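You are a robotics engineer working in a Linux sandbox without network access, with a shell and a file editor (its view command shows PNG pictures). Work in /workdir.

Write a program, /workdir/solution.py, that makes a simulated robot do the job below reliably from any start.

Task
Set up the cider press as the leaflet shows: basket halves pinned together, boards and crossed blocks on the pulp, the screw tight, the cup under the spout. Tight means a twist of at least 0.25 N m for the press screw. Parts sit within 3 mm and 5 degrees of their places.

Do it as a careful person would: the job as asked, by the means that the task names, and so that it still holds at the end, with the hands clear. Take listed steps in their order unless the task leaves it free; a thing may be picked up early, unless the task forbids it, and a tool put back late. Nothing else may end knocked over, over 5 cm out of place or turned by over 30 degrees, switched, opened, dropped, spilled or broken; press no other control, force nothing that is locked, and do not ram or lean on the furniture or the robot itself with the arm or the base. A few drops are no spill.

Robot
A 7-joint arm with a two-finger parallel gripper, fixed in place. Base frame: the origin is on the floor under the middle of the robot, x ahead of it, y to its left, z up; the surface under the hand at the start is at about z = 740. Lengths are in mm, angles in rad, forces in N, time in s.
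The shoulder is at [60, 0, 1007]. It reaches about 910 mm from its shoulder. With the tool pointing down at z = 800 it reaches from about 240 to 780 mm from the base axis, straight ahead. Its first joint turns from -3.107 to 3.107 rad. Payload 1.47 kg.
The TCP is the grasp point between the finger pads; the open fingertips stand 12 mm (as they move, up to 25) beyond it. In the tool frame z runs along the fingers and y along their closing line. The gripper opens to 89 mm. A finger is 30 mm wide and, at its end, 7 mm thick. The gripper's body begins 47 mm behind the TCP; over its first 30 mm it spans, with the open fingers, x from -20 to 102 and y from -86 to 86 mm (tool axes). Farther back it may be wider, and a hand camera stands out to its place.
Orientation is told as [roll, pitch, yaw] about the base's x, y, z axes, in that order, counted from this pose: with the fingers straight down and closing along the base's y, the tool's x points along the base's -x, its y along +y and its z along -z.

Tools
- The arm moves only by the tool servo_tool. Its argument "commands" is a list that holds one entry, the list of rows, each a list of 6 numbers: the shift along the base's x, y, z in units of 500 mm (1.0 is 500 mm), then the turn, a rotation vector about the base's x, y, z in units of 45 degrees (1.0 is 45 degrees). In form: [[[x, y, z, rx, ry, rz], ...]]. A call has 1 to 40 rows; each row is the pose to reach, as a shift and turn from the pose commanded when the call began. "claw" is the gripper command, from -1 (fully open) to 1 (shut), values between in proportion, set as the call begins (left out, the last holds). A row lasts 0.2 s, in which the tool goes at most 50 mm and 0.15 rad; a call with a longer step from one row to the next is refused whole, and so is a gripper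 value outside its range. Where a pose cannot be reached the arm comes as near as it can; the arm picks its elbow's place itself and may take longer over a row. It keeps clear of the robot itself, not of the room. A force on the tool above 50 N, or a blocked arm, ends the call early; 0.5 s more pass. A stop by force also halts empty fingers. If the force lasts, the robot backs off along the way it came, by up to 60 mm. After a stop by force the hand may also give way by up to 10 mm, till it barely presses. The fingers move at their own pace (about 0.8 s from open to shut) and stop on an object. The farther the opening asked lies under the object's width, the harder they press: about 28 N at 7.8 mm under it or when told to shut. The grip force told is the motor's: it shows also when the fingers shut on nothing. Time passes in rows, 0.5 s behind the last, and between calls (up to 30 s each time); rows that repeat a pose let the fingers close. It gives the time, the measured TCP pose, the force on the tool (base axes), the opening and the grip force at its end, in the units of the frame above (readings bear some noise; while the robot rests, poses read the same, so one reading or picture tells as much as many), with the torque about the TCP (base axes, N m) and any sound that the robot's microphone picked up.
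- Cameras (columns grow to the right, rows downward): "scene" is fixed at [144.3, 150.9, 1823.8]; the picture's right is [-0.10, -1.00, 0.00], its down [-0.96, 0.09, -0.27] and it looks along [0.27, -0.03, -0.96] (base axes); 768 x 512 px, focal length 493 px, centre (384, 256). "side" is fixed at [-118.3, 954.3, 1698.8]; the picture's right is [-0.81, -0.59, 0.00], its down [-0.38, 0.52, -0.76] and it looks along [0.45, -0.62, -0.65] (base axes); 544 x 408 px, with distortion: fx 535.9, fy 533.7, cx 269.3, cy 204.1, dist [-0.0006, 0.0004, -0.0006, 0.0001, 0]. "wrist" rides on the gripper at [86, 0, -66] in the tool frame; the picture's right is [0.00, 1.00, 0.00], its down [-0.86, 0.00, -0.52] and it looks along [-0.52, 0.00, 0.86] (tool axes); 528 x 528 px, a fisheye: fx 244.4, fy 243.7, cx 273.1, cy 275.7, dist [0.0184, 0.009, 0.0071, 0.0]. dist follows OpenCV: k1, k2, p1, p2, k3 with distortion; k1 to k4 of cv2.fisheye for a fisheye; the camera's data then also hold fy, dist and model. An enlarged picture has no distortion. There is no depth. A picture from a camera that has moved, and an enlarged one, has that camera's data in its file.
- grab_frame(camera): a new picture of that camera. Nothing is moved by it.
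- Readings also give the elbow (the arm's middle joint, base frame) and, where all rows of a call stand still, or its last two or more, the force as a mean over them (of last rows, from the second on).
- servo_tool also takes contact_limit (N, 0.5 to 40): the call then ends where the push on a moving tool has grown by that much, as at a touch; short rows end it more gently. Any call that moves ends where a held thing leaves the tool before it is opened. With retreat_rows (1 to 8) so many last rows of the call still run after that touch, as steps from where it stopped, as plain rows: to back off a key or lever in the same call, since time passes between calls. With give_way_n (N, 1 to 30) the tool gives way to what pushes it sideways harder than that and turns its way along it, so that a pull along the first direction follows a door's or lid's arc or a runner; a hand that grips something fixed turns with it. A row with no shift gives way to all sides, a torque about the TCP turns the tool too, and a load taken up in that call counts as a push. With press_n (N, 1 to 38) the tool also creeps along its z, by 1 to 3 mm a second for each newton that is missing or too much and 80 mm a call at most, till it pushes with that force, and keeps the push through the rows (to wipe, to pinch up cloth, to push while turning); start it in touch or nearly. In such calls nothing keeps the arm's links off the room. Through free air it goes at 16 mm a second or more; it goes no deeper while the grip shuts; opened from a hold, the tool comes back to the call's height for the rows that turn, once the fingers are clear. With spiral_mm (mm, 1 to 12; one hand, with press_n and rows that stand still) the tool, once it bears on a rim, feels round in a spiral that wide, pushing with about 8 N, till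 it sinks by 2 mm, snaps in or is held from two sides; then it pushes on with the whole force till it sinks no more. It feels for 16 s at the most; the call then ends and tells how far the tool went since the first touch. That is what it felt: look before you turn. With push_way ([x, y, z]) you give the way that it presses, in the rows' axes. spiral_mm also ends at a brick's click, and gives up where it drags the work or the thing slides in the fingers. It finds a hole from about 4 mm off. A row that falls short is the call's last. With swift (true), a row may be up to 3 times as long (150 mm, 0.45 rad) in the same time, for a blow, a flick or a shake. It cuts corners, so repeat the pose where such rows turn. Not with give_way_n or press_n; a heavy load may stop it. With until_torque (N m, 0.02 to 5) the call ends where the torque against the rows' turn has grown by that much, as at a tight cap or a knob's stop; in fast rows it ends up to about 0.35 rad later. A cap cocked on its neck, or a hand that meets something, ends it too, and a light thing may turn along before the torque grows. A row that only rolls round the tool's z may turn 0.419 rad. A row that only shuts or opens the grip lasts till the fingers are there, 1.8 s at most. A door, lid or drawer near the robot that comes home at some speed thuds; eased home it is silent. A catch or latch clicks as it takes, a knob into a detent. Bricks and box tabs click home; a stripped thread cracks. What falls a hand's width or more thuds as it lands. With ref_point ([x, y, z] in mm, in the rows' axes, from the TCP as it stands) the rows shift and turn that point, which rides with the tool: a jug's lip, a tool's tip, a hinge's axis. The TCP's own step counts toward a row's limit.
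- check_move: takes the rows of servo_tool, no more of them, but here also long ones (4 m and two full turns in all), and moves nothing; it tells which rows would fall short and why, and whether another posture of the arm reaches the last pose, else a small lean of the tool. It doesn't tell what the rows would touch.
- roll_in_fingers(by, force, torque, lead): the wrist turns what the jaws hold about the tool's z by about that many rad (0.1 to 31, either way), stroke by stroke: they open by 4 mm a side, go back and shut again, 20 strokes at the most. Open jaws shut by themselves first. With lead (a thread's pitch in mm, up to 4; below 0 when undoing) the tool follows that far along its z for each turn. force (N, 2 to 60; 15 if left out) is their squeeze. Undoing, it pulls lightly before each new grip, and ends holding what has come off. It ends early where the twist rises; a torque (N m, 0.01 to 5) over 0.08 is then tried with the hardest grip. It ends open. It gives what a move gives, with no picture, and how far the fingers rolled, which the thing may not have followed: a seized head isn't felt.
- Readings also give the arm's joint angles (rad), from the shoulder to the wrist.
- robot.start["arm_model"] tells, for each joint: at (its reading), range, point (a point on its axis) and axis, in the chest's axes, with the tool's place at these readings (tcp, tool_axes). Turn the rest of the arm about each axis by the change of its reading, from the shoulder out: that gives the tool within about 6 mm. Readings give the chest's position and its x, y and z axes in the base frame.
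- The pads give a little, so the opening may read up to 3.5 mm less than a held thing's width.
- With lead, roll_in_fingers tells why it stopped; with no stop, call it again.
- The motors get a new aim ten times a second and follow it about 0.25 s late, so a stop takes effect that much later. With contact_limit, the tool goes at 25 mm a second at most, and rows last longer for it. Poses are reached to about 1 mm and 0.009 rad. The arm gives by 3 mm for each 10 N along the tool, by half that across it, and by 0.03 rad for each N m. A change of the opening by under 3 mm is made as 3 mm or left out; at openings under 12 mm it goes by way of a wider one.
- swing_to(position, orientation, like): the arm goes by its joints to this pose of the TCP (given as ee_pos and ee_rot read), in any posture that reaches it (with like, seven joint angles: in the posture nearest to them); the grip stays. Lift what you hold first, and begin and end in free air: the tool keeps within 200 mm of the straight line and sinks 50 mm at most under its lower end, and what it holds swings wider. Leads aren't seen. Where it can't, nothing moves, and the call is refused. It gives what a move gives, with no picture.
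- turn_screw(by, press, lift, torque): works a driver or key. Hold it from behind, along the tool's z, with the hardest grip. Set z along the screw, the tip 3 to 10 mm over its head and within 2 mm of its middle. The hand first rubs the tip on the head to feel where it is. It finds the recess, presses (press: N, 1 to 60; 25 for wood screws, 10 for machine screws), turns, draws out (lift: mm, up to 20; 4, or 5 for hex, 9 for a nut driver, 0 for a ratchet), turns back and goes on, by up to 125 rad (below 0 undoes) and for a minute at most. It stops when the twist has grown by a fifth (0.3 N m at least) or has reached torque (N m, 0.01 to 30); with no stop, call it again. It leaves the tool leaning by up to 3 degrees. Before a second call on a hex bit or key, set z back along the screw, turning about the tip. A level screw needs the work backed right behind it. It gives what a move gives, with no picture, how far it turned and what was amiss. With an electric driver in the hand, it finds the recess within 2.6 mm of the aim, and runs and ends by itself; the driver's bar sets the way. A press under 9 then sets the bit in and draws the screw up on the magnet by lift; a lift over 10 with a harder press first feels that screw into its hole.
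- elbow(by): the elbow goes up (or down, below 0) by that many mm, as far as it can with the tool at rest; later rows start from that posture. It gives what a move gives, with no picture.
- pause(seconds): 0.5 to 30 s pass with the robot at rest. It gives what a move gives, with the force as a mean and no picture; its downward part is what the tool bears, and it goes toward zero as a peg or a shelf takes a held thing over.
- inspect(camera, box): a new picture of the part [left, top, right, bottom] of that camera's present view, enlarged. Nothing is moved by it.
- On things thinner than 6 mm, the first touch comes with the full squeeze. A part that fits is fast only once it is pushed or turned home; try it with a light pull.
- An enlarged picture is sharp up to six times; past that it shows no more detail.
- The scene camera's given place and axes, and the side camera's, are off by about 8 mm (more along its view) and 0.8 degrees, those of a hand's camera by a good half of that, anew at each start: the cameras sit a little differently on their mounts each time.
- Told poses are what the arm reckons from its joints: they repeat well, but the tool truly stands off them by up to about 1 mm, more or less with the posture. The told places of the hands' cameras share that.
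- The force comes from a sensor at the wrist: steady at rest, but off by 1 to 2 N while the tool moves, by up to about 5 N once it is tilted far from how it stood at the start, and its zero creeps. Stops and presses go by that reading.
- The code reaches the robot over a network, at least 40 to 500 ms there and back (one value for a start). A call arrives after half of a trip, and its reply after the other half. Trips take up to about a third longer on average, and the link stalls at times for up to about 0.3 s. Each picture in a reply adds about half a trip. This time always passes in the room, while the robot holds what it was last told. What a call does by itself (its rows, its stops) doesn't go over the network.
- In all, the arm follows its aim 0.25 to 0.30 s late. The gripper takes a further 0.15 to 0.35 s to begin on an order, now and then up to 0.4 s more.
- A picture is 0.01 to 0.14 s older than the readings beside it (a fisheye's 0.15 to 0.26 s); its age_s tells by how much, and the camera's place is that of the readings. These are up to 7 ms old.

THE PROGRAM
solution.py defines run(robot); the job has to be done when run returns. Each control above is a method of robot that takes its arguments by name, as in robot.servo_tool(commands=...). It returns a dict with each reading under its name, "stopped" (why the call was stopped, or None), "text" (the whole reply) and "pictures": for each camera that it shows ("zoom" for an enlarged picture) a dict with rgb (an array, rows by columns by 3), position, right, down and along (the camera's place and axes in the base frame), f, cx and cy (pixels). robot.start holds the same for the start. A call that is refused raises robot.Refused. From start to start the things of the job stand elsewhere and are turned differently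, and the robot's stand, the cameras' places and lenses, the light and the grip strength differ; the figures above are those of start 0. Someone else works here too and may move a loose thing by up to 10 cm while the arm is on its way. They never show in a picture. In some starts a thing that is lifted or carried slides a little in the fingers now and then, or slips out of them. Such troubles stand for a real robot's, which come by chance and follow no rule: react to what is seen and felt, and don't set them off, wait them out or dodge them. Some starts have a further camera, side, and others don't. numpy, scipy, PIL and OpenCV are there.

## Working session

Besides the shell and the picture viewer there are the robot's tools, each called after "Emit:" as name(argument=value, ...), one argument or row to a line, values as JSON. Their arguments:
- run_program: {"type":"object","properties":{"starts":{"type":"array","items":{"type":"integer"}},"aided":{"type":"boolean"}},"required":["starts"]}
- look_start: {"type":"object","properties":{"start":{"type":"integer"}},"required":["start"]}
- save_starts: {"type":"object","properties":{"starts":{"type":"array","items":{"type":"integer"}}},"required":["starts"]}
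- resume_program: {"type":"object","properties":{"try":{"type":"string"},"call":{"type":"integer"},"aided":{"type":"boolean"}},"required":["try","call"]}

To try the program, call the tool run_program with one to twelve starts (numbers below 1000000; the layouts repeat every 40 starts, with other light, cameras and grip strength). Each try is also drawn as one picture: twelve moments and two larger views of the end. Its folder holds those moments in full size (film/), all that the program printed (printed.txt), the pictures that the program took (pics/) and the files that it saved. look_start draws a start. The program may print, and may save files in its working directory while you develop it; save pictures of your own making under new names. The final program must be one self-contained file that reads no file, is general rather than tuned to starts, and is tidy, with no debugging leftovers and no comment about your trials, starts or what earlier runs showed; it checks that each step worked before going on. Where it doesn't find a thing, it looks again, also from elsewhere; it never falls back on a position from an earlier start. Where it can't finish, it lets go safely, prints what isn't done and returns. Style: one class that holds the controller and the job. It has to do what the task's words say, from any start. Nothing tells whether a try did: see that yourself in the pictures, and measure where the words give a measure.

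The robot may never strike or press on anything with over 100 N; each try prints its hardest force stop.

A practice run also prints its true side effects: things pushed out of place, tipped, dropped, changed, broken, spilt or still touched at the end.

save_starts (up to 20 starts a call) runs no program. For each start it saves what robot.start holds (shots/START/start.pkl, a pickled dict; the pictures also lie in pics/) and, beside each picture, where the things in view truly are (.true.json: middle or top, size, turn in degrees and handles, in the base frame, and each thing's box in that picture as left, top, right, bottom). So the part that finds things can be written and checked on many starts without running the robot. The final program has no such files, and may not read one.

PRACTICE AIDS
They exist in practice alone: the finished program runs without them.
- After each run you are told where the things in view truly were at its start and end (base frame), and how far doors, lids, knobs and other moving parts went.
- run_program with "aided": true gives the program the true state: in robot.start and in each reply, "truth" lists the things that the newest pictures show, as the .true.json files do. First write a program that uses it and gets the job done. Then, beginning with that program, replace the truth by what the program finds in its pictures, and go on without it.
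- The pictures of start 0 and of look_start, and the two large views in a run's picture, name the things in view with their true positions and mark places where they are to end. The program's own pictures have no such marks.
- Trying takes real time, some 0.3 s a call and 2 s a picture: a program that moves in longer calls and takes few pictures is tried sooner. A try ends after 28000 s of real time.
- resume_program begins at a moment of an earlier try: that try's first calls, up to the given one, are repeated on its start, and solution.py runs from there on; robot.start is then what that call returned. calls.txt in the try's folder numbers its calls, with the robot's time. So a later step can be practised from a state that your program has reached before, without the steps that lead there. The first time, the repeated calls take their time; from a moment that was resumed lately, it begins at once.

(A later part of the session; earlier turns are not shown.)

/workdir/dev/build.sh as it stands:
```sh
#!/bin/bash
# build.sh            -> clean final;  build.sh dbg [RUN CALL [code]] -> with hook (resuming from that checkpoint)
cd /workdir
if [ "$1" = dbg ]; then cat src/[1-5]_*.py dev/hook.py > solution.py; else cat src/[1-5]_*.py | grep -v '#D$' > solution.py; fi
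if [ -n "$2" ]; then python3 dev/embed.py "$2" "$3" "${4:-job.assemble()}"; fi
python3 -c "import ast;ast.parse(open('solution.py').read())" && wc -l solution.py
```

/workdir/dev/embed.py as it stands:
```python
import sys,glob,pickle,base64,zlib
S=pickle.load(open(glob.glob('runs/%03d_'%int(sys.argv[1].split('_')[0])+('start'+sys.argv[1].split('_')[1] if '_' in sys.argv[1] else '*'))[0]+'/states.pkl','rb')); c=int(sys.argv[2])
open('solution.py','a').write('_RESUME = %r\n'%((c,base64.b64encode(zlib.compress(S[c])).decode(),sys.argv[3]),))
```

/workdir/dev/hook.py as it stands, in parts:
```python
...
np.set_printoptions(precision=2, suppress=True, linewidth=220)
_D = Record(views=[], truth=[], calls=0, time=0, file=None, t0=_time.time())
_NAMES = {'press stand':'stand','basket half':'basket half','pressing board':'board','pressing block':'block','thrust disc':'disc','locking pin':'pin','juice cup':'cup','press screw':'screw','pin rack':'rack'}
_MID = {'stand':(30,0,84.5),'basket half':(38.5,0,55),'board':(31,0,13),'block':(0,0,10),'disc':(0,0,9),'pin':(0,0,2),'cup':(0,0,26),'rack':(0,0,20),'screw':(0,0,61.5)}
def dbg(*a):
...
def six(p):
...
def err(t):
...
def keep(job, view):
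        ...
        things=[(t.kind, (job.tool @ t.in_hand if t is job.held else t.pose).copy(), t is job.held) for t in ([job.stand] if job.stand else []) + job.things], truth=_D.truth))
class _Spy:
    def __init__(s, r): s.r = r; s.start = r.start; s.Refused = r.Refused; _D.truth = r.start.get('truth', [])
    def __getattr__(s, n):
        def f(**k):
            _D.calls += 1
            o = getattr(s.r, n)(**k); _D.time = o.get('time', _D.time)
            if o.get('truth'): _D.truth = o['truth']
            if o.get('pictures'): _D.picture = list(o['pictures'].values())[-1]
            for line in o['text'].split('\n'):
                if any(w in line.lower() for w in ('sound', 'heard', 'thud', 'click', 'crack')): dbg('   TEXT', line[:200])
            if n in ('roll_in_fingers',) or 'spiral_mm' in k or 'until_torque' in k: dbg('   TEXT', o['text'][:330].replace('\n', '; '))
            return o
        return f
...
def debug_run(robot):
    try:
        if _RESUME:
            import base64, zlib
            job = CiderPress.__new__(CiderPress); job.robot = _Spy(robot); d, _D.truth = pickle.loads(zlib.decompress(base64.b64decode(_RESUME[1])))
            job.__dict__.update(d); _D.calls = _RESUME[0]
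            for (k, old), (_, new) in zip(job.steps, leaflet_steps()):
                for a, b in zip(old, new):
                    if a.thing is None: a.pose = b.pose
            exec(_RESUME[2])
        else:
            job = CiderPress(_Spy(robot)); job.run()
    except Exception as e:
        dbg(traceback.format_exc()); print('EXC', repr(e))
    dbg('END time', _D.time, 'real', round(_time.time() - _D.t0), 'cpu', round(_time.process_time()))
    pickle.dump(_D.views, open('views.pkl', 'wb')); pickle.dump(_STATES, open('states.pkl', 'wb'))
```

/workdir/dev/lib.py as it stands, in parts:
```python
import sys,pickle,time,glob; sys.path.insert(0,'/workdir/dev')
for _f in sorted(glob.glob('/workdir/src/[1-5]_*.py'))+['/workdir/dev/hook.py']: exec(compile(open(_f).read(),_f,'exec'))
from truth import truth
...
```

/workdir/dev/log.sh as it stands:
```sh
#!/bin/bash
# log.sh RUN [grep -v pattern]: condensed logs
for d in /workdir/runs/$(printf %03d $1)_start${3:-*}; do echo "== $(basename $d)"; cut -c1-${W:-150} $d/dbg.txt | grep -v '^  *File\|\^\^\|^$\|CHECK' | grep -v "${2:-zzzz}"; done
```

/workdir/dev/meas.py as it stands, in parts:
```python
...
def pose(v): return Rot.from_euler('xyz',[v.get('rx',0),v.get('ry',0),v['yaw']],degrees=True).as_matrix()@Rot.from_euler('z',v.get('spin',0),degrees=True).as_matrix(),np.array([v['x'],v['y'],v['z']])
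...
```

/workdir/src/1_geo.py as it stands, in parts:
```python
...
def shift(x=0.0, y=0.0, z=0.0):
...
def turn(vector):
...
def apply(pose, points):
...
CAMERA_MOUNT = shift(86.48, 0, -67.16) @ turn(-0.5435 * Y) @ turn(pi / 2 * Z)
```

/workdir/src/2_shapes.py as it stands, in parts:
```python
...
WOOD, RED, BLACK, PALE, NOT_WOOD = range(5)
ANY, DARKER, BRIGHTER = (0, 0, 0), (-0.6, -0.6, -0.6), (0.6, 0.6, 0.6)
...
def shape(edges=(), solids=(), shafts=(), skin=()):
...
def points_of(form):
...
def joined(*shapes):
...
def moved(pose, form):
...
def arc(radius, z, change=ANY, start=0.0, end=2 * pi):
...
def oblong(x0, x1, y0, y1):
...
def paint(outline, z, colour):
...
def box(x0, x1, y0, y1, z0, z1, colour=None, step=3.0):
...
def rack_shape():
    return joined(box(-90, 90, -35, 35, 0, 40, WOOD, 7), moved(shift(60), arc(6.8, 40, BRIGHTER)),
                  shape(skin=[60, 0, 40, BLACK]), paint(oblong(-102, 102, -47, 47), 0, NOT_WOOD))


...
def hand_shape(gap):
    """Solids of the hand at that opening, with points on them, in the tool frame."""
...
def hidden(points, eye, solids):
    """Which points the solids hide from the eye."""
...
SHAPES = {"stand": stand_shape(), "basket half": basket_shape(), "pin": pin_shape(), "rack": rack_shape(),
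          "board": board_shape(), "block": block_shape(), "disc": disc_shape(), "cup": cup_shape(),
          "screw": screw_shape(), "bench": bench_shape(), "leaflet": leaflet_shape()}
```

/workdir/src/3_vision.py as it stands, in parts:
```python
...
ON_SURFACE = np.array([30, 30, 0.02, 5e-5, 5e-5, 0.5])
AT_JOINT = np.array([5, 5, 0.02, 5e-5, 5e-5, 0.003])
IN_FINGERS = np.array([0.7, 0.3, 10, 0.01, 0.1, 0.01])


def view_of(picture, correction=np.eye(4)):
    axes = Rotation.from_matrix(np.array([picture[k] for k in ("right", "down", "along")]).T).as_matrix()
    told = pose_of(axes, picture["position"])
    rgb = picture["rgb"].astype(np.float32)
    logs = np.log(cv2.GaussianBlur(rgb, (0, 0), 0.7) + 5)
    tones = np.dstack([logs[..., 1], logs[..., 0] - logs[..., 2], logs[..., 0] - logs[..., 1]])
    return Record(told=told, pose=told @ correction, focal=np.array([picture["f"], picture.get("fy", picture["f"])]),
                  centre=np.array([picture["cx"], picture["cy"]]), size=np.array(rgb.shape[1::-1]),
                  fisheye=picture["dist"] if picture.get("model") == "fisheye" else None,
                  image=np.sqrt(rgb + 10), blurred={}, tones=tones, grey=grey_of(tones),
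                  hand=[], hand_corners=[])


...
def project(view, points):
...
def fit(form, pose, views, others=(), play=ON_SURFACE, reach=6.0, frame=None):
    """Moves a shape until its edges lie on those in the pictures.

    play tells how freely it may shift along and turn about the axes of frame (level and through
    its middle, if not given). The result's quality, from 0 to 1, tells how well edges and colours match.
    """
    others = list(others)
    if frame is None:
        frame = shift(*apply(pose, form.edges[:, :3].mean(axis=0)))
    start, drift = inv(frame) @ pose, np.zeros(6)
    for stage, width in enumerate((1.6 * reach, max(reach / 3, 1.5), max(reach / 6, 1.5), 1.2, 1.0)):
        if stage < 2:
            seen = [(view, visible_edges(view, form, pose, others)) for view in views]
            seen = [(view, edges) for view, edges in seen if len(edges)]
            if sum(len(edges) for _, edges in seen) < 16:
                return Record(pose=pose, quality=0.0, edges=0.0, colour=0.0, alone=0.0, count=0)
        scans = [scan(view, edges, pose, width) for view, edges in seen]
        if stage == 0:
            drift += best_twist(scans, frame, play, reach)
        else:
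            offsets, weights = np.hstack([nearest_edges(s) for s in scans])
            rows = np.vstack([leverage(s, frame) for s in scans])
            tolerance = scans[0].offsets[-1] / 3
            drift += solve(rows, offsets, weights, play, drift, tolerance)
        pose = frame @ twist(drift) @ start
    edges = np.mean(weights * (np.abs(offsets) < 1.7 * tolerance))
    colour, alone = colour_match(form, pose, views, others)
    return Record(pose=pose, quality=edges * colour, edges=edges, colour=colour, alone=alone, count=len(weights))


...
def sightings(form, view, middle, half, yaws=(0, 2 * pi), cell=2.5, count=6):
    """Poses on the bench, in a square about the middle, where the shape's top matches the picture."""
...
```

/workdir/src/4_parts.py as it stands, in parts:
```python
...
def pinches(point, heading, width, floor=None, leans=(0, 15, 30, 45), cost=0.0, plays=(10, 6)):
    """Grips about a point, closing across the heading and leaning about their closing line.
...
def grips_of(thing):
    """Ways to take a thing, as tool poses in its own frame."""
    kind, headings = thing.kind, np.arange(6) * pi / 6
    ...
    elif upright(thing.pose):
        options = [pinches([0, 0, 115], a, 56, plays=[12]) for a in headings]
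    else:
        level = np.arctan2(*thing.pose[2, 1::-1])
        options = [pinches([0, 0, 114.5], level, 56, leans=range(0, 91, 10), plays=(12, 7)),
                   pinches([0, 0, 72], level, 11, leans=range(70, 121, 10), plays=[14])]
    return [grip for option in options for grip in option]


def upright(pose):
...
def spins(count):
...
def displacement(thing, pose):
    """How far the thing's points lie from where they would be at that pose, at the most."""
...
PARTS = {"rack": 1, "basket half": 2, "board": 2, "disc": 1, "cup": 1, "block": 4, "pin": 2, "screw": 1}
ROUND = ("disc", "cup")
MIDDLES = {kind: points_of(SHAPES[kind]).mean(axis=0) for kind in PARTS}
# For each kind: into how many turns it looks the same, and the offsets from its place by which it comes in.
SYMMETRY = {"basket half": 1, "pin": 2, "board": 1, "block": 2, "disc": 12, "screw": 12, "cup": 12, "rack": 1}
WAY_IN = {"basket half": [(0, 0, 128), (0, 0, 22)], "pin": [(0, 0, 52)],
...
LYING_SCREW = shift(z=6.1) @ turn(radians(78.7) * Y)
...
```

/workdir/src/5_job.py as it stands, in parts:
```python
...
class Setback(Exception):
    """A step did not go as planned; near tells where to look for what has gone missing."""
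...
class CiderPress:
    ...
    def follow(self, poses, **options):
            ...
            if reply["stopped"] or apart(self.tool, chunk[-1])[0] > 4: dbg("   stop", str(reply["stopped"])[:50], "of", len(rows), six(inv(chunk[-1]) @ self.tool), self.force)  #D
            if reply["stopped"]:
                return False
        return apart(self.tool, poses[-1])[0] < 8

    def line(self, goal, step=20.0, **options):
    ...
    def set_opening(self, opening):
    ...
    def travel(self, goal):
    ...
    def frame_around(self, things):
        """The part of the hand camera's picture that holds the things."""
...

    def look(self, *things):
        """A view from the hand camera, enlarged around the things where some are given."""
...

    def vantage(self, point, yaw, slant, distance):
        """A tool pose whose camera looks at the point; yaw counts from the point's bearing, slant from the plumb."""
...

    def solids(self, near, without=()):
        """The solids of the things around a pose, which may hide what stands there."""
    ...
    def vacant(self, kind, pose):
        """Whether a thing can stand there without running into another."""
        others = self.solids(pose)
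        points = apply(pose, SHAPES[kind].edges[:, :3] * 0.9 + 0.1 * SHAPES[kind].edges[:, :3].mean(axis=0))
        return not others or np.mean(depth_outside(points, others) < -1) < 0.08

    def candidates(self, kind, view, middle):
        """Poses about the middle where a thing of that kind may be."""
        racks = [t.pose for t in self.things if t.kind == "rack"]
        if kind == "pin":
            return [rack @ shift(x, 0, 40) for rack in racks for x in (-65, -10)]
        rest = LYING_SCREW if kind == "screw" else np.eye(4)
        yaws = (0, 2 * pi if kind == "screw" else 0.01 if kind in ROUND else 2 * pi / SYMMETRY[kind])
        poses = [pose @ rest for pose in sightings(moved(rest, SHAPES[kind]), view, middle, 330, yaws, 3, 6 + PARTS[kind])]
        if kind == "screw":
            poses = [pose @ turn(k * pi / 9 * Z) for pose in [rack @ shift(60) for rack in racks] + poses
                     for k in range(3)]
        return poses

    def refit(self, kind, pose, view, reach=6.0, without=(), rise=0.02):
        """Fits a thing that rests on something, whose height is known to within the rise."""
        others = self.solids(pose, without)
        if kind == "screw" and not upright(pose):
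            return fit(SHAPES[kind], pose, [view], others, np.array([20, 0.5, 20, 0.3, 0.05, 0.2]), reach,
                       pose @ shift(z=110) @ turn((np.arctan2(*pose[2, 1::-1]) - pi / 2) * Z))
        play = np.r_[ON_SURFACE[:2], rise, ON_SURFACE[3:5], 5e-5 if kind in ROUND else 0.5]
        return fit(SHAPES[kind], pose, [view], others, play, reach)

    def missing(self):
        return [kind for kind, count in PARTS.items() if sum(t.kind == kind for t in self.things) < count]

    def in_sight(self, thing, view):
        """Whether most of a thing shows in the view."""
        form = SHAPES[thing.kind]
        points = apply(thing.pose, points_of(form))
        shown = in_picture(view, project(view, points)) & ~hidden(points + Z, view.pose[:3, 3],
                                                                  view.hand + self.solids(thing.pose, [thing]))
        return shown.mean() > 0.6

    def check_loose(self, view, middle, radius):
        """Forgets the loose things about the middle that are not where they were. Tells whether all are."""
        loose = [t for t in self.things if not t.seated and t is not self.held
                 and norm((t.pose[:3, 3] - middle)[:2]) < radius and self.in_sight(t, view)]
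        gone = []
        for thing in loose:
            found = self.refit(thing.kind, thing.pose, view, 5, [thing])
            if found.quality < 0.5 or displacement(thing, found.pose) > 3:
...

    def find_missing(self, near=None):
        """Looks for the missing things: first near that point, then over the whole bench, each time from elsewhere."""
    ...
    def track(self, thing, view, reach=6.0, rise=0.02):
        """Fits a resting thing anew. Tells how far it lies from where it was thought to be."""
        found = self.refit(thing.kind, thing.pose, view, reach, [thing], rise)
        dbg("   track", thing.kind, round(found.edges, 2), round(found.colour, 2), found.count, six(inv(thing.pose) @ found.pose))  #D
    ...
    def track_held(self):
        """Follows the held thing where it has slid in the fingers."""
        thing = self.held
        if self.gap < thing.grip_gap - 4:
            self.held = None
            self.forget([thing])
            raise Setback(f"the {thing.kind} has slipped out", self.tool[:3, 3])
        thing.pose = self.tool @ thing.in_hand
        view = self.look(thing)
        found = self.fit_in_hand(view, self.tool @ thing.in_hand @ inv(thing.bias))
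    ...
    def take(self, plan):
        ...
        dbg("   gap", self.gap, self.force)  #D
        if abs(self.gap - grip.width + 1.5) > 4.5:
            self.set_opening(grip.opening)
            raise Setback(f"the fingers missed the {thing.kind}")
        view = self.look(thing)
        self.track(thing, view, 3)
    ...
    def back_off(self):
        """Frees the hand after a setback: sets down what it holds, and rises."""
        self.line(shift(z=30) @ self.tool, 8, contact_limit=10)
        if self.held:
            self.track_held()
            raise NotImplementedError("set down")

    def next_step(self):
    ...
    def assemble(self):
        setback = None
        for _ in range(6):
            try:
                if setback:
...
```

```bash
cd /workdir && python3 - <<'EOF1'
import re
def sub(f,a,b,n=1):
    s=open(f).read(); assert s.count(a)>=1,(f,a[:60]); 
    if n==1: assert s.count(a)==1,(f,a[:60],s.count(a))
    open(f,'w').write(s.replace(a,b))
open('dev/ed.py','w').write('''def sub(f,a,b,n=1):
    f={'1':'1_geo','2':'2_shapes','3':'3_vision','4':'4_parts','5':'5_job'}.get(f,f); f=f if '/' in f else f'/workdir/src/{f}.py'
    s=open(f).read(); assert s.count(a)>=1,('missing',a[:70])
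    if n==1: assert s.count(a)==1,('many',a[:70],s.count(a))
    open(f,'w').write(s.replace(a,b))
def between(f,a,b,new):
    "replace from the start of a up to (not including) b"
    f={'1':'1_geo','2':'2_shapes','3':'3_vision','4':'4_parts','5':'5_job'}.get(f,f); f=f if '/' in f else f'/workdir/src/{f}.py'
    s=open(f).read(); assert s.count(a)==1,(a,s.count(a)); i=s.index(a); j=s.index(b,i+1)
    open(f,'w').write(s[:i]+new+s[j:])
''')
EOF1
cd /workdir/dev && python3 - <<'EOF1'
from ed import *
sub('2','''    return joined(box(-90, 90, -35, 35, 0, 40, WOOD, 7), moved(shift(60), arc(6.8, 40, BRIGHTER)),
                  shape(skin=[60, 0, 40, BLACK]), paint(oblong(-102, 102, -47, 47), 0, NOT_WOOD))''',
'''    return joined(box(-90, 90, -35, 35, 0, 40, WOOD, 7), paint(oblong(-102, 102, -47, 47), 0, NOT_WOOD))''')
sub('3','''    return Record(pose=pose, quality=edges * colour, edges=edges, colour=colour, alone=alone, count=len(weights))''',
'''    return Record(pose=pose, quality=edges * (0.7 + 0.3 * colour), edges=edges, colour=colour, alone=alone,
                  count=len(weights))''')
sub('3','hand=[], hand_corners=[])','hand=[], hand_corners=[], tiles={})')
sub('3','''IN_FINGERS = np.array([0.7, 0.3, 10, 0.01, 0.1, 0.01])
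''','''IN_FINGERS = np.array([0.7, 0.3, 10, 0.01, 0.1, 0.01])
TILE_EDGES = np.array([95, 212, 329, 446])
''')
sub('4','"cup": 12, "rack": 1}','"cup": 12, "rack": 2}')
sub('4','''        options = [pinches([0, 0, 114.5], level, 56, leans=range(0, 91, 10), plays=(12, 7)),
                   pinches([0, 0, 72], level, 11, leans=range(70, 121, 10), plays=[14])]
''','''        knob = pinches([0, 0, 114.5], level, 54, leans=range(0, 91, 10), plays=(14, 9))
        options = [[grip for grip in knob if grip.tool[2, 0] < 0.01],
                   pinches([0, 0, 72], level, 11, leans=range(70, 121, 10), plays=[14])]
''')
sub('4','options = [pinches([0, 0, 115], a, 56, plays=[12]) for a in headings]','''options = [[grip for grip in pinches([0, 0, 115], a, 54, plays=[14]) if grip.tool[2, 0] < 0.01]
                   for a in headings]''')
between('5','    def look(self, *things):','    def vantage(','''    def picture(self, corners=None):
        """A view from the hand camera, enlarged to the corners where they are given."""
        if corners is None:
            view = view_of(self.robot.grab_frame(camera="wrist")["pictures"]["wrist"], self.correction)
            self.lens.grey = view.grey
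        else:
            reply = self.robot.inspect(camera="wrist", box=np.ravel(corners).tolist())
            view = view_of(reply["pictures"]["zoom"], self.correction)
            view.grey = self.lens.grey
        self.tool = view.told @ inv(CAMERA_MOUNT)
        hand = hand_shape(round(self.gap))
        view.hand = [planes @ inv(self.tool) for planes in hand.solids]
        view.hand_corners = [apply(self.tool, corners) for corners in hand.corners]
        keep(self, view)  #D
        return view

    def look(self, *things):
        """A view from the hand camera, enlarged around the things where some are given."""
        corners = self.frame_around(things) if things else np.zeros((2, 2))
        return self.picture(corners if np.diff(corners, axis=0).min() > 25 else None)

    def close_ups(self, view, thing):
        """The enlarged tiles of the view just taken that show the thing."""
        first, last = np.searchsorted(TILE_EDGES[1:-1], self.frame_around([thing]) + [[10], [-10]])
        cells = list(product(*map(range, first, last + 1)))
        for cell in cells:
            if cell not in view.tiles:
                view.tiles[cell] = self.picture([TILE_EDGES[list(cell)] - 2, TILE_EDGES[np.add(cell, 1)] + 2])
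        return [view.tiles[cell] for cell in cells]

''')
between('5','    def candidates(self','    def find_missing(','''    def candidates(self, kind, view, middle):
        """Poses about the middle where a thing of that kind may be."""
        racks = [t.pose @ spin for t in self.things if t.kind == "rack" for spin in spins(2)]
        if kind == "pin":
            return [rack @ shift(x, 0, 40) for rack in racks for x in (-65, -10)]
        rest = LYING_SCREW if kind == "screw" else np.eye(4)
        yaws = (0, 2 * pi if kind == "screw" else 0.01 if kind in ROUND else 2 * pi / SYMMETRY[kind])
        poses = sightings(moved(rest, SHAPES[kind]), view, middle, 330, yaws, 3, 6 + PARTS[kind])
        poses = [pose @ rest for pose in poses if self.vacant(kind, pose @ rest)]
        return poses + [rack @ shift(60) for rack in racks if kind == "screw"]

    def refit(self, kind, pose, views, reach=6.0, without=(), rise=0.02):
        """Fits a thing that rests on something, whose height is known to within the rise."""
        others = self.solids(pose, without)
        if kind == "screw" and not upright(pose):
            return fit(SHAPES[kind], pose, views, others, np.array([20, 0.5, 20, 0.3, 0.01, 0.2]), reach,
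                       pose @ shift(z=110) @ turn((np.arctan2(*pose[2, 1::-1]) - pi / 2) * Z))
        play = np.r_[ON_SURFACE[:2], rise, ON_SURFACE[3:5], 5e-5 if kind in ROUND else 0.5]
        return fit(SHAPES[kind], pose, views, others, play, reach)

    def missing(self):
        return [kind for kind, count in PARTS.items() if sum(t.kind == kind for t in self.things) < count]

    def in_sight(self, thing, view):
        """Whether most of a thing shows in the part of the view that can be enlarged."""
        points = apply(thing.pose, points_of(SHAPES[thing.kind]))
        pixels = project(view, points)
        shown = ((pixels > TILE_EDGES[0]) & (pixels < TILE_EDGES[-1])).all(axis=1)
        shown &= ~hidden(points + Z, view.pose[:3, 3], view.hand + self.solids(thing.pose, [thing]))
        return shown.mean() > 0.6

    def check_loose(self, view, middle, radius):
        """Forgets the loose things about the middle that are not where they were. Tells whether all are."""
        loose = [t for t in self.things if not t.seated and t is not self.held
                 and norm((t.pose[:3, 3] - middle)[:2]) < radius and self.in_sight(t, view)]
        gone = []
        for thing in loose:
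            found = self.refit(thing.kind, thing.pose, [view], 5, [thing])
            if found.quality < 0.6 or displacement(thing, found.pose) > 3:
                found = self.refit(thing.kind, thing.pose, self.close_ups(view, thing), 8, [thing], 1)
                dbg("   doubt", thing.kind, round(found.edges, 2), round(found.colour, 2), found.count, six(inv(thing.pose) @ found.pose), err(thing))  #D
                if found.quality < 0.48:
                    gone.append(thing)
                else:
                    thing.pose = shift(z=(thing.pose - found.pose)[2, 3] * upright(thing.pose)) @ found.pose
        self.forget(gone)
        return not gone

    def forget(self, things):
        self.things = [t for t in self.things if id(t) not in map(id, things)]

    def spot_missing(self, view, point):
        """Looks in the view just taken for the missing things; each has to pass in the enlarged tiles."""
        for kind in self.missing():
            turns = [turn(k * pi / 9 * Z) for k in range(3 if kind == "screw" else 1)]
            rough = [self.refit(kind, pose, [view], 7) for pose in self.candidates(kind, view, point)]
            for guess in sorted(rough, key=lambda guess: -guess.quality * (0.4 + 0.6 * guess.alone)):
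                thing = Record(kind=kind, pose=guess.pose, seated=False)
                if kind not in self.missing() or guess.quality < 0.25 or not self.in_sight(thing, view):
                    continue
                found = max((self.refit(kind, guess.pose @ spin, self.close_ups(view, thing), 5) for spin in turns),
                            key=lambda found: found.quality)
                thing.pose = found.pose
                cand(thing, guess, found)  #D
                if found.quality > 0.62 and self.vacant(kind, found.pose):
                    self.things.append(thing)

    def search(self, point, yaw):
        """Looks down at that part of the bench for things that have gone and for missing ones."""
        self.travel(self.vantage(point, yaw, 0, 450))
        view = self.look()
        all_tiles(self, view, point)  #D
        self.check_loose(view, point, 330)
        self.spot_missing(view, point)

''')
sub('5','''        others = self.solids(pose)
        points = apply(pose, SHAPES[kind].edges[:, :3] * 0.9 + 0.1 * SHAPES[kind].edges[:, :3].mean(axis=0))
''','''        others = self.solids(pose, [t for t in self.things if t.kind == "rack" and kind in ("pin", "screw")])
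        points = apply(pose, 0.9 * points_of(SHAPES[kind]) + 0.1 * MIDDLES[kind])
''')
sub('5','found = self.refit(thing.kind, thing.pose, view, reach, [thing], rise)','found = self.refit(thing.kind, thing.pose, [view], reach, [thing], rise)')
sub('5','''        if abs(self.gap - grip.width + 1.5) > 4.5:
            self.set_opening(grip.opening)
            raise Setback(f"the fingers missed the {thing.kind}")
''','''        if abs(self.gap - grip.width + 1.5) > 4.5:
            raise Setback(f"the fingers missed the {thing.kind}")
''')
sub('5','''        self.line(shift(z=30) @ self.tool, 8, contact_limit=10)
        if self.held:
            self.track_held()
            raise NotImplementedError("set down")
''','''        if self.opening < 0 and not self.held:
            self.set_opening(self.gap + 10)
        self.line(shift(z=30) @ self.tool, 8, contact_limit=10)
        if self.held:
            self.track_held()
            raise NotImplementedError("set down")
''')
sub('5','''        if self.gap < thing.grip_gap - 4:
            self.held = None
            self.forget([thing])
            raise Setback(f"the {thing.kind} has slipped out", self.tool[:3, 3])
        thing.pose = self.tool @ thing.in_hand
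''','''        thing.pose = self.tool @ thing.in_hand
''')
sub('5','''            if reply["stopped"]:
                return False
        return apart''','''            if self.held and (self.gap < self.held.grip_gap - 4 or "left the tool" in str(reply["stopped"])):
                lost, self.held = self.held, None
                self.forget([lost])
                raise Setback(f"the {lost.kind} has slipped out", self.tool[:3, 3])
            if reply["stopped"]:
                return False
        return apart''')
sub('5','''        for _ in range(6):
            try:''','''        for _ in range(8):
            try:''')
sub('/workdir/dev/hook.py','class _Spy:','''def cand(t, guess, found):
    os_ = [o for o in _D.truth if _NAMES.get(o['name']) == t.kind]; c = apply(t.pose, _MID[t.kind]); d = min([norm(c - o['centre']) for o in os_] or [99])
    if (found.quality > 0.62) != (d < 6) or found.quality > .62 and (found.quality < .7 or d > 3): dbg('   cand', t.kind, np.array([guess.quality, guess.alone, found.edges, found.colour, found.alone]), found.count, err(t))
def all_tiles(job, view, point):
    _D.lookouts.append(dict(call=_D.calls, point=point, stand=job.stand.pose.copy()))
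    if len(_D.lookouts) <= 3:
        for cell in product(range(3), range(3)): view.tiles[cell] = job.picture([TILE_EDGES[list(cell)] - 2, TILE_EDGES[np.add(cell, 1)] + 2])
class _Spy:''')
sub('/workdir/dev/hook.py','_D = Record(views=[],','_D = Record(lookouts=[], views=[],')
sub('/workdir/dev/hook.py',"pickle.dump(_STATES, open('states.pkl', 'wb'))","pickle.dump(_STATES, open('states.pkl', 'wb')); pickle.dump(_D.lookouts, open('lookouts.pkl', 'wb'))")
sub('/workdir/dev/hook.py',"            if o.get('truth'): _D.truth = o['truth']\n","""            if o.get('truth'): _D.truth = o['truth']
            if 'left the tool' in str(o.get('stopped')): dbg('   SLIP at', np.round(o['ee_pos']), 'gap', o['finger_gap'])
""")
EOF1
cd /workdir && dev/build.sh dbg && timeout 500 python3 dev/plansim.py 0 2 7 14 27 32 39 4 6 8
```

```text
1516 solution.py
0 0 0 10 10 0 0 0 0 30 15 0 scr5.0/80STAGE scr1.8/60 cup3.6/20 t26
2 0 0 0 0 0 0 0 0 15 15 0 scr2.6/60 30 t16
7 bas3.7/40 bas3.3/40 0 0 0 0 0 0 15 15 0 scr5.2/80STAGE scr1.9/60 30 t19
14 15 15 0 0 0 0 0 0 15 15 0 scr6.1/70STAGE scr1.7/50 30 t17
27 30 30 10 10 0 BOA:XXX 15 15 blo3.6/30 blo7.6/0STAGE blo5.8/15 15 scr4.6/90STAGE scr1.6/40 30 t28 
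   board r=725 grips 98 reach 56 free 31 leans [0, 15, 30, 45] put reach 0 []
32 15 0 40 0 0 0 0 0 0 15 15 scr1.0/0 CUP:XXX t56 
   cup r=305 grips 132 reach 110 free 62 leans [0, 15, 20, 30] put reach 400 [(30, {'stand': -3}), (30, {'stand': -3}), (30, {'stand': -3})]
39 early-screw FAIL 0 0 10 0 0 0 0 0 15 15 0 SCR:XXX 0 t16 
   screw r=294 grips 64 reach 6 free 0 [(110, {'stand': -13, 'basket half': -12}), (100, {'stand': -13}), (90, {'col': -18, 'stand': -4}), (120, {'stand': -21, 'basket half': -13, 'board': -14, 'block': -15, 'disc': -14})]
4 15 0 40 10 0 0 0 0 30 15 0 scr1.0/0 30 t16
6 0 0 0 0 0 0 0 0 15 15 0 scr5.5/20 0 t18
8 15 30 0 0 0 0 0 0 15 15 0 scr1.5/40 30 t15
```

Emit:
run_program(
  starts=[0,1,2,3,4,5,6,8],
  aided=true,
)

```text
start 0: the program ran to its end; ended at 290 s after 160 calls; force stops 0; side effects: press pin1 is still touched; picture: runs/020_start0/film.png
truly, at the start (base frame, mm): press stand middle [441.0, 106.0, 824.0], turned -90.0 degrees; basket half middle [553.0, 370.0, 795.0], turned -90.0 degrees; pressing board middle [441.0, 405.0, 753.0], turned -133.0 degrees; basket half middle [679.0, -233.0, 795.0], turned -64.0 degrees; pressing board middle [516.0, -227.0, 753.0], turned 152.0 degrees; pressing block middle [259.0, 143.0, 750.0], turned -165.0 degrees; pressing block middle [305.0, 283.0, 750.0], turned -133.0 degrees; pressing block middle [321.0, 364.0, 750.0], turned -67.0 degrees; pressing block middle [274.0, 458.0, 750.0], turned -12.0 degrees; thrust disc middle [436.0, -90.0, 749.0], turned -27.0 degrees; locking pin middle [296.0, -62.0, 782.0], turned -86.0 degrees; locking pin middle [300.0, -117.0, 782.0], turned -86.0 degrees; juice cup middle [403.0, 288.0, 766.0], turned -169.0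 degrees; press screw middle [315.0, -277.0, 758.0], turned 84.0 degrees; pin rack middle [301.0, -127.0, 760.0], turned -86.0 degrees
truly, at the end (base frame, mm): press stand middle [441.0, 106.0, 824.0], turned -90.0 degrees; basket half middle [434.0, 108.0, 879.0], turned 90.0 degrees; pressing board middle [441.0, 405.0, 753.0], turned -133.0 degrees; basket half middle [510.0, 106.0, 879.0], turned -89.0 degrees; pressing board middle [516.0, -227.0, 753.0], turned 152.0 degrees; pressing block middle [259.0, 143.0, 750.0], turned -165.0 degrees; pressing block middle [305.0, 283.0, 750.0], turned -133.0 degrees; pressing block middle [321.0, 364.0, 750.0], turned -67.0 degrees; pressing block middle [274.0, 458.0, 750.0], turned -12.0 degrees; thrust disc middle [436.0, -90.0, 749.0], turned -27.0 degrees; locking pin middle [471.0, 24.0, 924.0], turned -96.0 degrees; locking pin middle [397.0, 87.0, 989.0], turned -90.0 degrees; juice cup middle [403.0, 288.0, 766.0], turned -169.0 degrees; press screw middle [315.0, -277.0, 758.0], turned 84.0 degrees; pin rack middle [301.0, -127.0, 760.0], turned -86.0 degrees; leaflet middle [715.0, 287.0, 873.0], turned -93.0 degrees
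EXC NotImplementedError('set down')

start 1: the program ran to its end; ended at 808 s after 563 calls; force stops 0; side effects: none; picture: runs/020_start1/film.png
truly, at the start (base frame, mm): press stand middle [398.0, 430.0, 824.0], turned -48.0 degrees; basket half middle [278.0, 686.0, 795.0], turned -56.0 degrees; pressing board middle [145.0, 587.0, 753.0], turned -50.0 degrees; basket half middle [712.0, 426.0, 795.0], turned -164.0 degrees; pressing board middle [690.0, 172.0, 753.0], turned -162.0 degrees; pressing block middle [216.0, 321.0, 750.0], turned 99.0 degrees; pressing block middle [153.0, 392.0, 750.0], turned -156.0 degrees; pressing block middle [80.0, 501.0, 750.0], turned -77.0 degrees; pressing block middle [104.0, 718.0, 750.0], turned -40.0 degrees; thrust disc middle [567.0, 255.0, 749.0], turned 48.0 degrees; locking pin middle [427.0, 146.0, 782.0], turned -54.0 degrees; locking pin middle [460.0, 102.0, 782.0], turned -54.0 degrees; juice cup middle [215.0, 496.0, 766.0], turned 41.0 degrees; press screw middle [501.0, 45.0, 801.0], turned -54.0 degrees; pin rack middle [466.0, 94.0, 760.0], turned -54.0 degrees
truly, at the end (base frame, mm): press stand middle [398.0, 430.0, 824.0], turned -48.0 degrees; basket half middle [392.0, 425.0, 879.0], turned 132.0 degrees; pressing board middle [145.0, 587.0, 753.0], turned -50.0 degrees; basket half middle [595.0, 343.0, 775.0], turned -153.0 degrees; pressing board middle [690.0, 172.0, 753.0], turned -162.0 degrees; pressing block middle [216.0, 321.0, 750.0], turned 99.0 degrees; pressing block middle [153.0, 392.0, 750.0], turned -156.0 degrees; pressing block middle [80.0, 501.0, 750.0], turned -77.0 degrees; pressing block middle [104.0, 718.0, 750.0], turned -40.0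 degrees; thrust disc middle [567.0, 254.0, 749.0], turned 48.0 degrees; locking pin middle [427.0, 146.0, 782.0], turned -54.0 degrees; locking pin middle [460.0, 102.0, 782.0], turned -54.0 degrees; juice cup middle [215.0, 496.0, 766.0], turned 41.0 degrees; press screw middle [501.0, 45.0, 801.0], turned -54.0 degrees; pin rack middle [466.0, 94.0, 760.0], turned -54.0 degrees

start 2: the program ran to its end; ended at 1431 s after 820 calls; force stops 0; side effects: none; picture: runs/020_start2/film.png
truly, at the start (base frame, mm): press stand middle [548.0, 18.0, 824.0], turned -91.0 degrees; basket half middle [611.0, 282.0, 795.0], turned -92.0 degrees; pressing board middle [504.0, 349.0, 753.0], turned -96.0 degrees; basket half middle [659.0, -274.0, 795.0], turned 25.0 degrees; pressing board middle [483.0, -327.0, 753.0], turned -69.0 degrees; pressing block middle [509.0, 207.0, 750.0], turned 69.0 degrees; pressing block middle [416.0, 202.0, 750.0], turned -153.0 degrees; pressing block middle [372.0, 290.0, 750.0], turned -92.0 degrees; pressing block middle [348.0, 365.0, 750.0], turned 135.0 degrees; thrust disc middle [472.0, -198.0, 749.0], turned -94.0 degrees; locking pin middle [360.0, -148.0, 782.0], turned -96.0 degrees; locking pin middle [354.0, -203.0, 782.0], turned -96.0 degrees; juice cup middle [298.0, 114.0, 766.0], turned 176.0 degrees; press screw middle [319.0, -20.0, 758.0], turned -112.0 degrees; short green log middle [380.0, 435.0, 750.0], turned 0.0 degrees; short plain log middle [380.0, 485.0, 750.0], turned 0.0 degrees
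truly, at the end (base frame, mm): press stand middle [548.0, 18.0, 824.0], turned -91.0 degrees; basket half middle [541.0, 19.0, 879.0], turned 89.0 degrees; pressing board middle [548.0, 19.0, 912.0], turned 89.0 degrees; basket half middle [617.0, 16.0, 879.0], turned -92.0 degrees; pressing board middle [611.0, 18.0, 912.0], turned -91.0 degrees; pressing block middle [581.0, 46.0, 935.0], turned 89.0 degrees; pressing block middle [554.0, 20.0, 955.0], turned 179.0 degrees; pressing block middle [607.0, 20.0, 955.0], turned -3.0 degrees; pressing block middle [580.0, -7.0, 935.0], turned 88.0 degrees; thrust disc middle [579.0, 17.0, 974.0], turned 83.0 degrees; locking pin middle [577.0, -65.0, 924.0], turned -94.0 degrees; locking pin middle [581.0, 101.0, 924.0], turned -96.0 degrees; juice cup middle [433.0, 18.0, 782.0], turned -120.0 degrees; press screw middle [578.0, 17.0, 950.0], turned -164.0 degrees; pin rack middle [352.0, -212.0, 760.0], turned -96.0 degrees

start 3: the program ran to its end; ended at 923 s after 455 calls; force stops 0; side effects: press cup is still touched; picture: runs/020_start3/film.png
truly, at the start (base frame, mm): press stand middle [308.0, 516.0, 824.0], turned -46.0 degrees; basket half middle [243.0, 766.0, 795.0], turned -44.0 degrees; pressing board middle [15.0, 679.0, 753.0], turned 139.0 degrees; basket half middle [588.0, 451.0, 795.0], turned -94.0 degrees; pressing board middle [506.0, 238.0, 753.0], turned -25.0 degrees; pressing block middle [19.0, 507.0, 750.0], turned -124.0 degrees; pressing block middle [132.0, 423.0, 750.0], turned -160.0 degrees; pressing block middle [-39.0, 610.0, 750.0], turned 0.0 degrees; pressing block middle [125.0, 715.0, 750.0], turned 49.0 degrees; thrust disc middle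 [404.0, 345.0, 749.0], turned -48.0 degrees; locking pin middle [369.0, 232.0, 782.0], turned -47.0 degrees; locking pin middle [407.0, 192.0, 782.0], turned -47.0 degrees; juice cup middle [118.0, 599.0, 766.0], turned -102.0 degrees; press screw middle [455.0, 141.0, 801.0], turned -47.0 degrees; pin rack middle [414.0, 185.0, 760.0], turned -47.0 degrees
truly, at the end (base frame, mm): press stand middle [308.0, 516.0, 824.0], turned -46.0 degrees; basket half middle [356.0, 565.0, 879.0], turned -44.0 degrees; pressing board middle [307.0, 515.0, 912.0], turned 134.0 degrees; basket half middle [302.0, 511.0, 879.0], turned 135.0 degrees; pressing board middle [353.0, 559.0, 912.0], turned -44.0 degrees; pressing block middle [349.0, 519.0, 935.0], turned 135.0 degrees; pressing block middle [349.0, 555.0, 955.0], turned 44.0 degrees; pressing block middle [311.0, 556.0, 935.0], turned -44.0 degrees; pressing block middle [312.0, 519.0, 955.0], turned -135.0 degrees; thrust disc middle [331.0, 536.0, 974.0], turned 180.0 degrees; locking pin middle [388.0, 480.0, 924.0], turned -44.0 degrees; locking pin middle [269.0, 597.0, 924.0], turned 135.0 degrees; juice cup middle [215.0, 425.0, 816.0], turned 1.0 degrees; press screw middle [330.0, 537.0, 950.0], turned 108.0 degrees; pin rack middle [414.0, 185.0, 760.0], turned -47.0 degrees; short green log middle [-109.0, 718.0, 750.0], turned 45.0 degrees
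EXC NotImplementedError('set down')

start 4: the program ran to its end; ended at 340 s after 161 calls; force stops 0; side effects: press pin1 is still touched; picture: runs/020_start4/film.png
truly, at the start (base frame, mm): press stand middle [486.0, 107.0, 824.0], turned -101.0 degrees; basket half middle [565.0, 378.0, 795.0], turned -86.0 degrees; pressing board middle [327.0, 359.0, 753.0], turned -1.0 degrees; basket half middle [766.0, -43.0, 795.0], turned -47.0 degrees; pressing board middle [436.0, -278.0, 753.0], turned 38.0 degrees; pressing block middle [275.0, 69.0, 750.0], turned 35.0 degrees; pressing block middle [264.0, 255.0, 750.0], turned -52.0 degrees; pressing block middle [350.0, 473.0, 750.0], turned 66.0 degrees; pressing block middle [472.0, 442.0, 750.0], turned -147.0 degrees; thrust disc middle [427.0, -100.0, 749.0], turned -95.0 degrees; locking pin middle [288.0, -74.0, 782.0], turned -87.0 degrees; locking pin middle [291.0, -129.0, 782.0], turned -87.0 degrees; juice cup middle [454.0, 320.0, 766.0], turned -116.0 degrees; press screw middle [295.0, -199.0, 801.0], turned -87.0 degrees; short green log middle [330.0, 535.0, 750.0], turned 0.0 degrees; short plain log middle [330.0, 585.0, 750.0], turned 0.0 degrees
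truly, at the end (base frame, mm): press stand middle [486.0, 107.0, 824.0], turned -101.0 degrees; basket half middle [553.0, 93.0, 879.0], turned -101.0 degrees; pressing board middle [327.0, 359.0, 753.0], turned -1.0 degrees; basket half middle [478.0, 108.0, 879.0], turned 79.0 degrees; pressing board middle [436.0, -278.0, 753.0], turned 38.0 degrees; pressing block middle [275.0, 69.0, 750.0], turned 35.0 degrees; pressing block middle [264.0, 255.0, 750.0], turned -52.0 degrees; pressing block middle [350.0, 473.0, 750.0], turned 66.0 degrees; pressing block middle [472.0, 442.0, 750.0], turned -147.0 degrees; thrust disc middle [427.0, -100.0, 749.0], turned -95.0 degrees; locking pin middle [288.0, -74.0, 782.0], turned -87.0 degrees; locking pin middle [495.0, 19.0, 969.0], turned -102.0 degrees; juice cup middle [454.0, 320.0, 766.0], turned -116.0 degrees; press screw middle [295.0, -199.0, 801.0], turned -87.0 degrees; pin rack middle [292.0, -139.0, 760.0], turned -87.0 degrees; leaflet middle [768.0, 294.0, 873.0], turned -91.0 degrees
EXC NotImplementedError('set down')

start 5: the program ran to its end; ended at 213 s after 117 calls; force stops 0; side effects: press pin1 is still touched; picture: runs/020_start5/film.png
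truly, at the start (base frame, mm): press stand middle [546.0, 37.0, 824.0], turned -89.0 degrees; basket half middle [614.0, 286.0, 795.0], turned -111.0 degrees; pressing board middle [474.0, 395.0, 753.0], turned -91.0 degrees; basket half middle [671.0, -250.0, 795.0], turned 54.0 degrees; pressing board middle [498.0, -276.0, 753.0], turned -172.0 degrees; pressing block middle [477.0, 178.0, 750.0], turned 90.0 degrees; pressing block middle [338.0, 7.0, 750.0], turned 167.0 degrees; pressing block middle [321.0, 318.0, 750.0], turned -55.0 degrees; pressing block middle [402.0, 367.0, 750.0], turned -176.0 degrees; thrust disc middle [496.0, -155.0, 749.0], turned -84.0 degrees; locking pin middle [365.0, -127.0, 782.0], turned -91.0 degrees; locking pin middle [364.0, -182.0, 782.0], turned -91.0 degrees; juice cup middle [428.0, 250.0, 766.0], turned -178.0 degrees; press screw middle [363.0, -252.0, 801.0], turned -91.0 degrees; pin rack middle [364.0, -192.0, 760.0], turned -91.0 degrees
truly, at the end (base frame, mm): press stand middle [546.0, 37.0, 824.0], turned -89.0 degrees; basket half middle [539.0, 35.0, 879.0], turned 91.0 degrees; pressing board middle [474.0, 395.0, 753.0], turned -91.0 degrees; basket half middle [614.0, 38.0, 879.0], turned -88.0 degrees; pressing board middle [498.0, -276.0, 753.0], turned -172.0 degrees; pressing block middle [477.0, 178.0, 750.0], turned 90.0 degrees; pressing block middle [338.0, 7.0, 750.0], turned 167.0 degrees; pressing block middle [321.0, 318.0, 750.0], turned -55.0 degrees; pressing block middle [402.0, 367.0, 750.0], turned -176.0 degrees; thrust disc middle [496.0, -155.0, 749.0], turned -84.0 degrees; locking pin middle [365.0, -127.0, 782.0], turned -91.0 degrees; locking pin middle [520.0, 55.0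, 974.0], turned 137.0 degrees; juice cup middle [428.0, 250.0, 766.0], turned -178.0 degrees; press screw middle [363.0, -252.0, 801.0], turned -91.0 degrees; pin rack middle [364.0, -192.0, 760.0], turned -91.0 degrees; leaflet middle [816.0, 178.0, 873.0], turned -90.0 degrees
EXC Refused('row 1 steps farther than a row can; nothing moved')

start 6: the program ran to its end; ended at 713 s after 356 calls; force stops 0; side effects: press screw is still touched; picture: runs/020_start6/film.png
truly, at the start (base frame, mm): press stand middle [558.0, 41.0, 824.0], turned -88.0 degrees; basket half middle [690.0, 307.0, 795.0], turned 112.0 degrees; pressing board middle [519.0, 334.0, 753.0], turned -78.0 degrees; basket half middle [693.0, -209.0, 795.0], turned 129.0 degrees; pressing board middle [541.0, -299.0, 753.0], turned -76.0 degrees; pressing block middle [540.0, 228.0, 750.0], turned 99.0 degrees; pressing block middle [403.0, 266.0, 750.0], turned -129.0 degrees; pressing block middle [357.0, 357.0, 750.0], turned 38.0 degrees; pressing block middle [407.0, 442.0, 750.0], turned 93.0 degrees; thrust disc middle [525.0, -140.0, 749.0], turned -90.0 degrees; locking pin middle [402.0, -154.0, 782.0], turned -89.0 degrees; locking pin middle [403.0, -209.0, 782.0], turned -89.0 degrees; juice cup middle [365.0, 28.0, 766.0], turned -86.0 degrees; press screw middle [398.0, -348.0, 758.0], turned 62.0 degrees; pin rack middle [403.0, -219.0, 760.0], turned -89.0 degrees
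truly, at the end (base frame, mm): press stand middle [558.0, 41.0, 824.0], turned -88.0 degrees; basket half middle [550.0, 41.0, 879.0], turned 92.0 degrees; pressing board middle [556.0, 41.0, 912.0], turned 92.0 degrees; basket half middle [626.0, 43.0, 879.0], turned -89.0 degrees; pressing board middle [619.0, 43.0, 912.0], turned -89.0 degrees; pressing block middle [613.0, 43.0, 955.0], turned -179.0 degrees; pressing block middle [561.0, 41.0, 955.0], turned 2.0 degrees; pressing block middle [588.0, 18.0, 935.0], turned -89.0 degrees; pressing block middle [587.0, 69.0, 935.0], turned 91.0 degrees; thrust disc middle [587.0, 42.0, 974.0], turned 94.0 degrees; locking pin middle [585.0, 125.0, 924.0], turned -90.0 degrees; locking pin middle [590.0, -40.0, 924.0], turned -89.0 degrees; juice cup middle [365.0, 28.0, 766.0], turned -86.0 degrees; press screw middle [398.0, -347.0, 823.0], turned 63.0 degrees; pin rack middle [403.0, -219.0, 760.0], turned -89.0 degrees
EXC NotImplementedError('set down')

start 8: the program ran to its end; ended at 688 s after 373 calls; force stops 0; side effects: press screw is still touched; picture: runs/020_start8/film.png
truly, at the start (base frame, mm): press stand middle [373.0, 436.0, 824.0], turned -40.0 degrees; basket half middle [268.0, 737.0, 795.0], turned 134.0 degrees; pressing board middle [133.0, 692.0, 753.0], turned -51.0 degrees; basket half middle [746.0, 377.0, 795.0], turned -4.0 degrees; pressing board middle [643.0, 206.0, 753.0], turned 125.0 degrees; pressing block middle [213.0, 507.0, 750.0], turned -37.0 degrees; pressing block middle [135.0, 538.0, 750.0], turned 128.0 degrees; pressing block middle [95.0, 562.0, 750.0], turned -45.0 degrees; pressing block middle [7.0, 578.0, 750.0], turned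 52.0 degrees; thrust disc middle [513.0, 281.0, 749.0], turned -36.0 degrees; locking pin middle [411.0, 238.0, 782.0], turned -51.0 degrees; locking pin middle [446.0, 195.0, 782.0], turned -51.0 degrees; juice cup middle [270.0, 600.0, 766.0], turned -134.0 degrees; press screw middle [584.0, 98.0, 758.0], turned 5.0 degrees; short green log middle [-4.0, 682.0, 750.0], turned 45.0 degrees; short plain log middle [-39.0, 718.0, 750.0], turned 45.0 degrees
truly, at the end (base frame, mm): press stand middle [373.0, 436.0, 824.0], turned -40.0 degrees; basket half middle [367.0, 431.0, 879.0], turned 140.0 degrees; pressing board middle [372.0, 436.0, 912.0], turned 140.0 degrees; basket half middle [416.0, 489.0, 879.0], turned -40.0 degrees; pressing board middle [413.0, 485.0, 912.0], turned -40.0 degrees; pressing block middle [372.0, 478.0, 935.0], turned -40.0 degrees; pressing block middle [411.0, 481.0, 955.0], turned -130.0 degrees; pressing block middle [375.0, 440.0, 955.0], turned 50.0 degrees; pressing block middle [412.0, 443.0, 935.0], turned -40.0 degrees; thrust disc middle [393.0, 461.0, 974.0], turned -137.0 degrees; locking pin middle [454.0, 406.0, 924.0], turned -39.0 degrees; locking pin middle [328.0, 514.0, 924.0], turned -40.0 degrees; juice cup middle [270.0, 600.0, 766.0], turned -134.0 degrees; press screw middle [583.0, 98.0, 822.0], turned 7.0 degrees; pin rack middle [453.0, 188.0, 760.0], turned -51.0 degrees
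EXC NotImplementedError('set down')
```

```bash
cd /workdir
for d in runs/020_*; do echo "== $d"; grep -h 'SETBACK\|SLIP\|missing\|END\|TEXT heard' $d/dbg.txt | cut -c1-110 | head -14; done
```

```text
== runs/020_start0
 38 missing []
158 SETBACK the pin did not go down into its place
160 END time 289.4 real 370 cpu 20
== runs/020_start1
 50 missing []
 62    SLIP at [ 608.  390. 1035.] gap 0.0
 62    TEXT heard: thud
 62 SETBACK the basket half has slipped out
150 missing ['basket half']
176 SETBACK no grip was found for the basket half
246 missing ['basket half']
246 SETBACK no grip was found for the basket half
311 missing ['basket half']
311 SETBACK no grip was found for the basket half
374 missing ['basket half']
374 SETBACK no grip was found for the basket half
440 missing ['basket half']
440 SETBACK no grip was found for the basket half
== runs/020_start2
 48 missing []
219 SETBACK the block is not where it was
224 missing []
444 SETBACK the cup is not where it was
512 missing ['cup']
512 SETBACK no grip was found for the cup
575 missing ['cup']
575 SETBACK no grip was found for the cup
636 missing ['cup']
636 SETBACK no grip was found for the cup
700 missing ['cup']
700 SETBACK no grip was found for the cup
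760 missing ['cup']
760 SETBACK no grip was found for the cup
== runs/020_start3
 37 missing []
453 SETBACK the press is not where it was
455 END time 922.4 real 1041 cpu 47
== runs/020_start4
 69 missing []
159 SETBACK the pin did not go down into its place
161 END time 338.5 real 386 cpu 24
== runs/020_start5
 50 missing []
117 END time 212.4 real 259 cpu 19
== runs/020_start6
 53 missing []
354 SETBACK no free way for the arm
356 END time 712.8 real 749 cpu 40
== runs/020_start8
 52 missing []
371 SETBACK no free way for the arm
373 END time 687.2 real 769 cpu 39
```

```bash
cd /workdir && grep -n 'plan screw' runs/020_start2/dbg.txt | tail -1; W=330 dev/log.sh 20 'cand\|doubt\|press 0' 2 | tail -42 | cut -c1-420
```

```text
215:348 plan screw  [2.59]
417    stop None of 26 [-5.8 2.1 3.5 | 1.2 0.4 0.2] [0.  0.4 0.2]
422    track cup 0.74 1.0 148 [-0.2 1.6 0.0 | 0.0 -0.0 0.0]
424    track cup 0.7 0.89 141 [-0.3 0.1 0.0 | 0.0 0.0 -0.0]
426    gap 8.4 [ 0.3 -0.6  1.2]
427    track cup 0.73 0.75 137 [-0.2 0.6 0.0 | 0.0 -0.0 -0.0]
427    bias [0.2 0.1 -0.1 | 0.2 2.0 0.2] E(-0.6 -0.0 0.0) z16.0 
431    held 0.26 0.65 146 [3.4 0.0 3.7 | -0.1 -10.4 0.0] 8.0 T(0.7 8.0 20.3) M(-2.4 0.1 3.1) tilt 16/10
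433    stop stopped in row 12: the force on the tool changed b of 14 [-0.5 0.6 -10.4 | 0.1 0.1 -0.4] [-1.  -0.2  1.4]
434    held 0.48 0.72 147 [2.4 0.1 9.9 | -0.1 -8.7 -0.1] 7.6 T(0.0 0.8 14.9) M(-2.4 0.2 9.5) tilt 0/9
436    stop stopped in row 4: the force on the tool changed by of 6 [1.2 10.2 -2.6 | 0.2 -3.8 -0.2] [-0.8  0.   1.8]
437    held 0.86 0.8 153 [-3.9 -0.1 6.1 | 0.5 8.8 -0.2] 7.6 T(-0.4 0.8 14.4) M(-0.0 -0.3 15.3) tilt 5/5
439    stop stopped in row 2: the force on the tool changed by of 10 [-2.8 9.9 -1.2 | 0.7 4.9 -0.3] [-1.6  0.8  2.9]
440    held 0.88 0.8 156 [-0.3 -0.0 0.4 | 0.2 -0.1 -0.1] 7.6 T(-0.5 0.3 14.5) M(-0.4 -0.5 15.5) tilt 5/5
440    short 1.1 [-1.6  0.8  2.9] E(0.2 -0.2 -1.0) z17.1
444    track cup 0.27 0.56 145 [-3.5 -0.7 -0.0 | -0.0 0.0 -0.0]
444 SETBACK the cup is not where it was
448    joints [ 0.94 -0.12 -0.8   0.02 -0.19 -0.1   0.18]
482    joints [ 0.8   0.04 -0.86  0.01  0.08 -0.04 -0.07]
512 missing ['cup']
512 plan cup  []
512 SETBACK no grip was found for the cup
545    joints [ 0.71  0.02 -0.76  0.01  0.07 -0.03 -0.05]
575 missing ['cup']
575 plan cup  []
575 SETBACK no grip was found for the cup
604    joints [ 0.62  0.01 -0.66  0.01  0.06 -0.03 -0.04]
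636 missing ['cup']
636 plan cup  []
636 SETBACK no grip was found for the cup
668    joints [ 0.8   0.04 -0.87  0.01  0.09 -0.04 -0.07]
700 missing ['cup']
700 plan cup  []
700 SETBACK no grip was found for the cup
729    joints [ 0.8   0.04 -0.86  0.01  0.08 -0.04 -0.06]
760 missing ['cup']
760 plan cup  []
760 SETBACK no grip was found for the cup
792    joints [ 0.64  0.02 -0.68  0.    0.06 -0.02 -0.05]
820 missing ['cup']
820 plan cup  []
820 SETBACK no grip was found for the cup
820 END time 1429.8 real 1390 cpu 73
```

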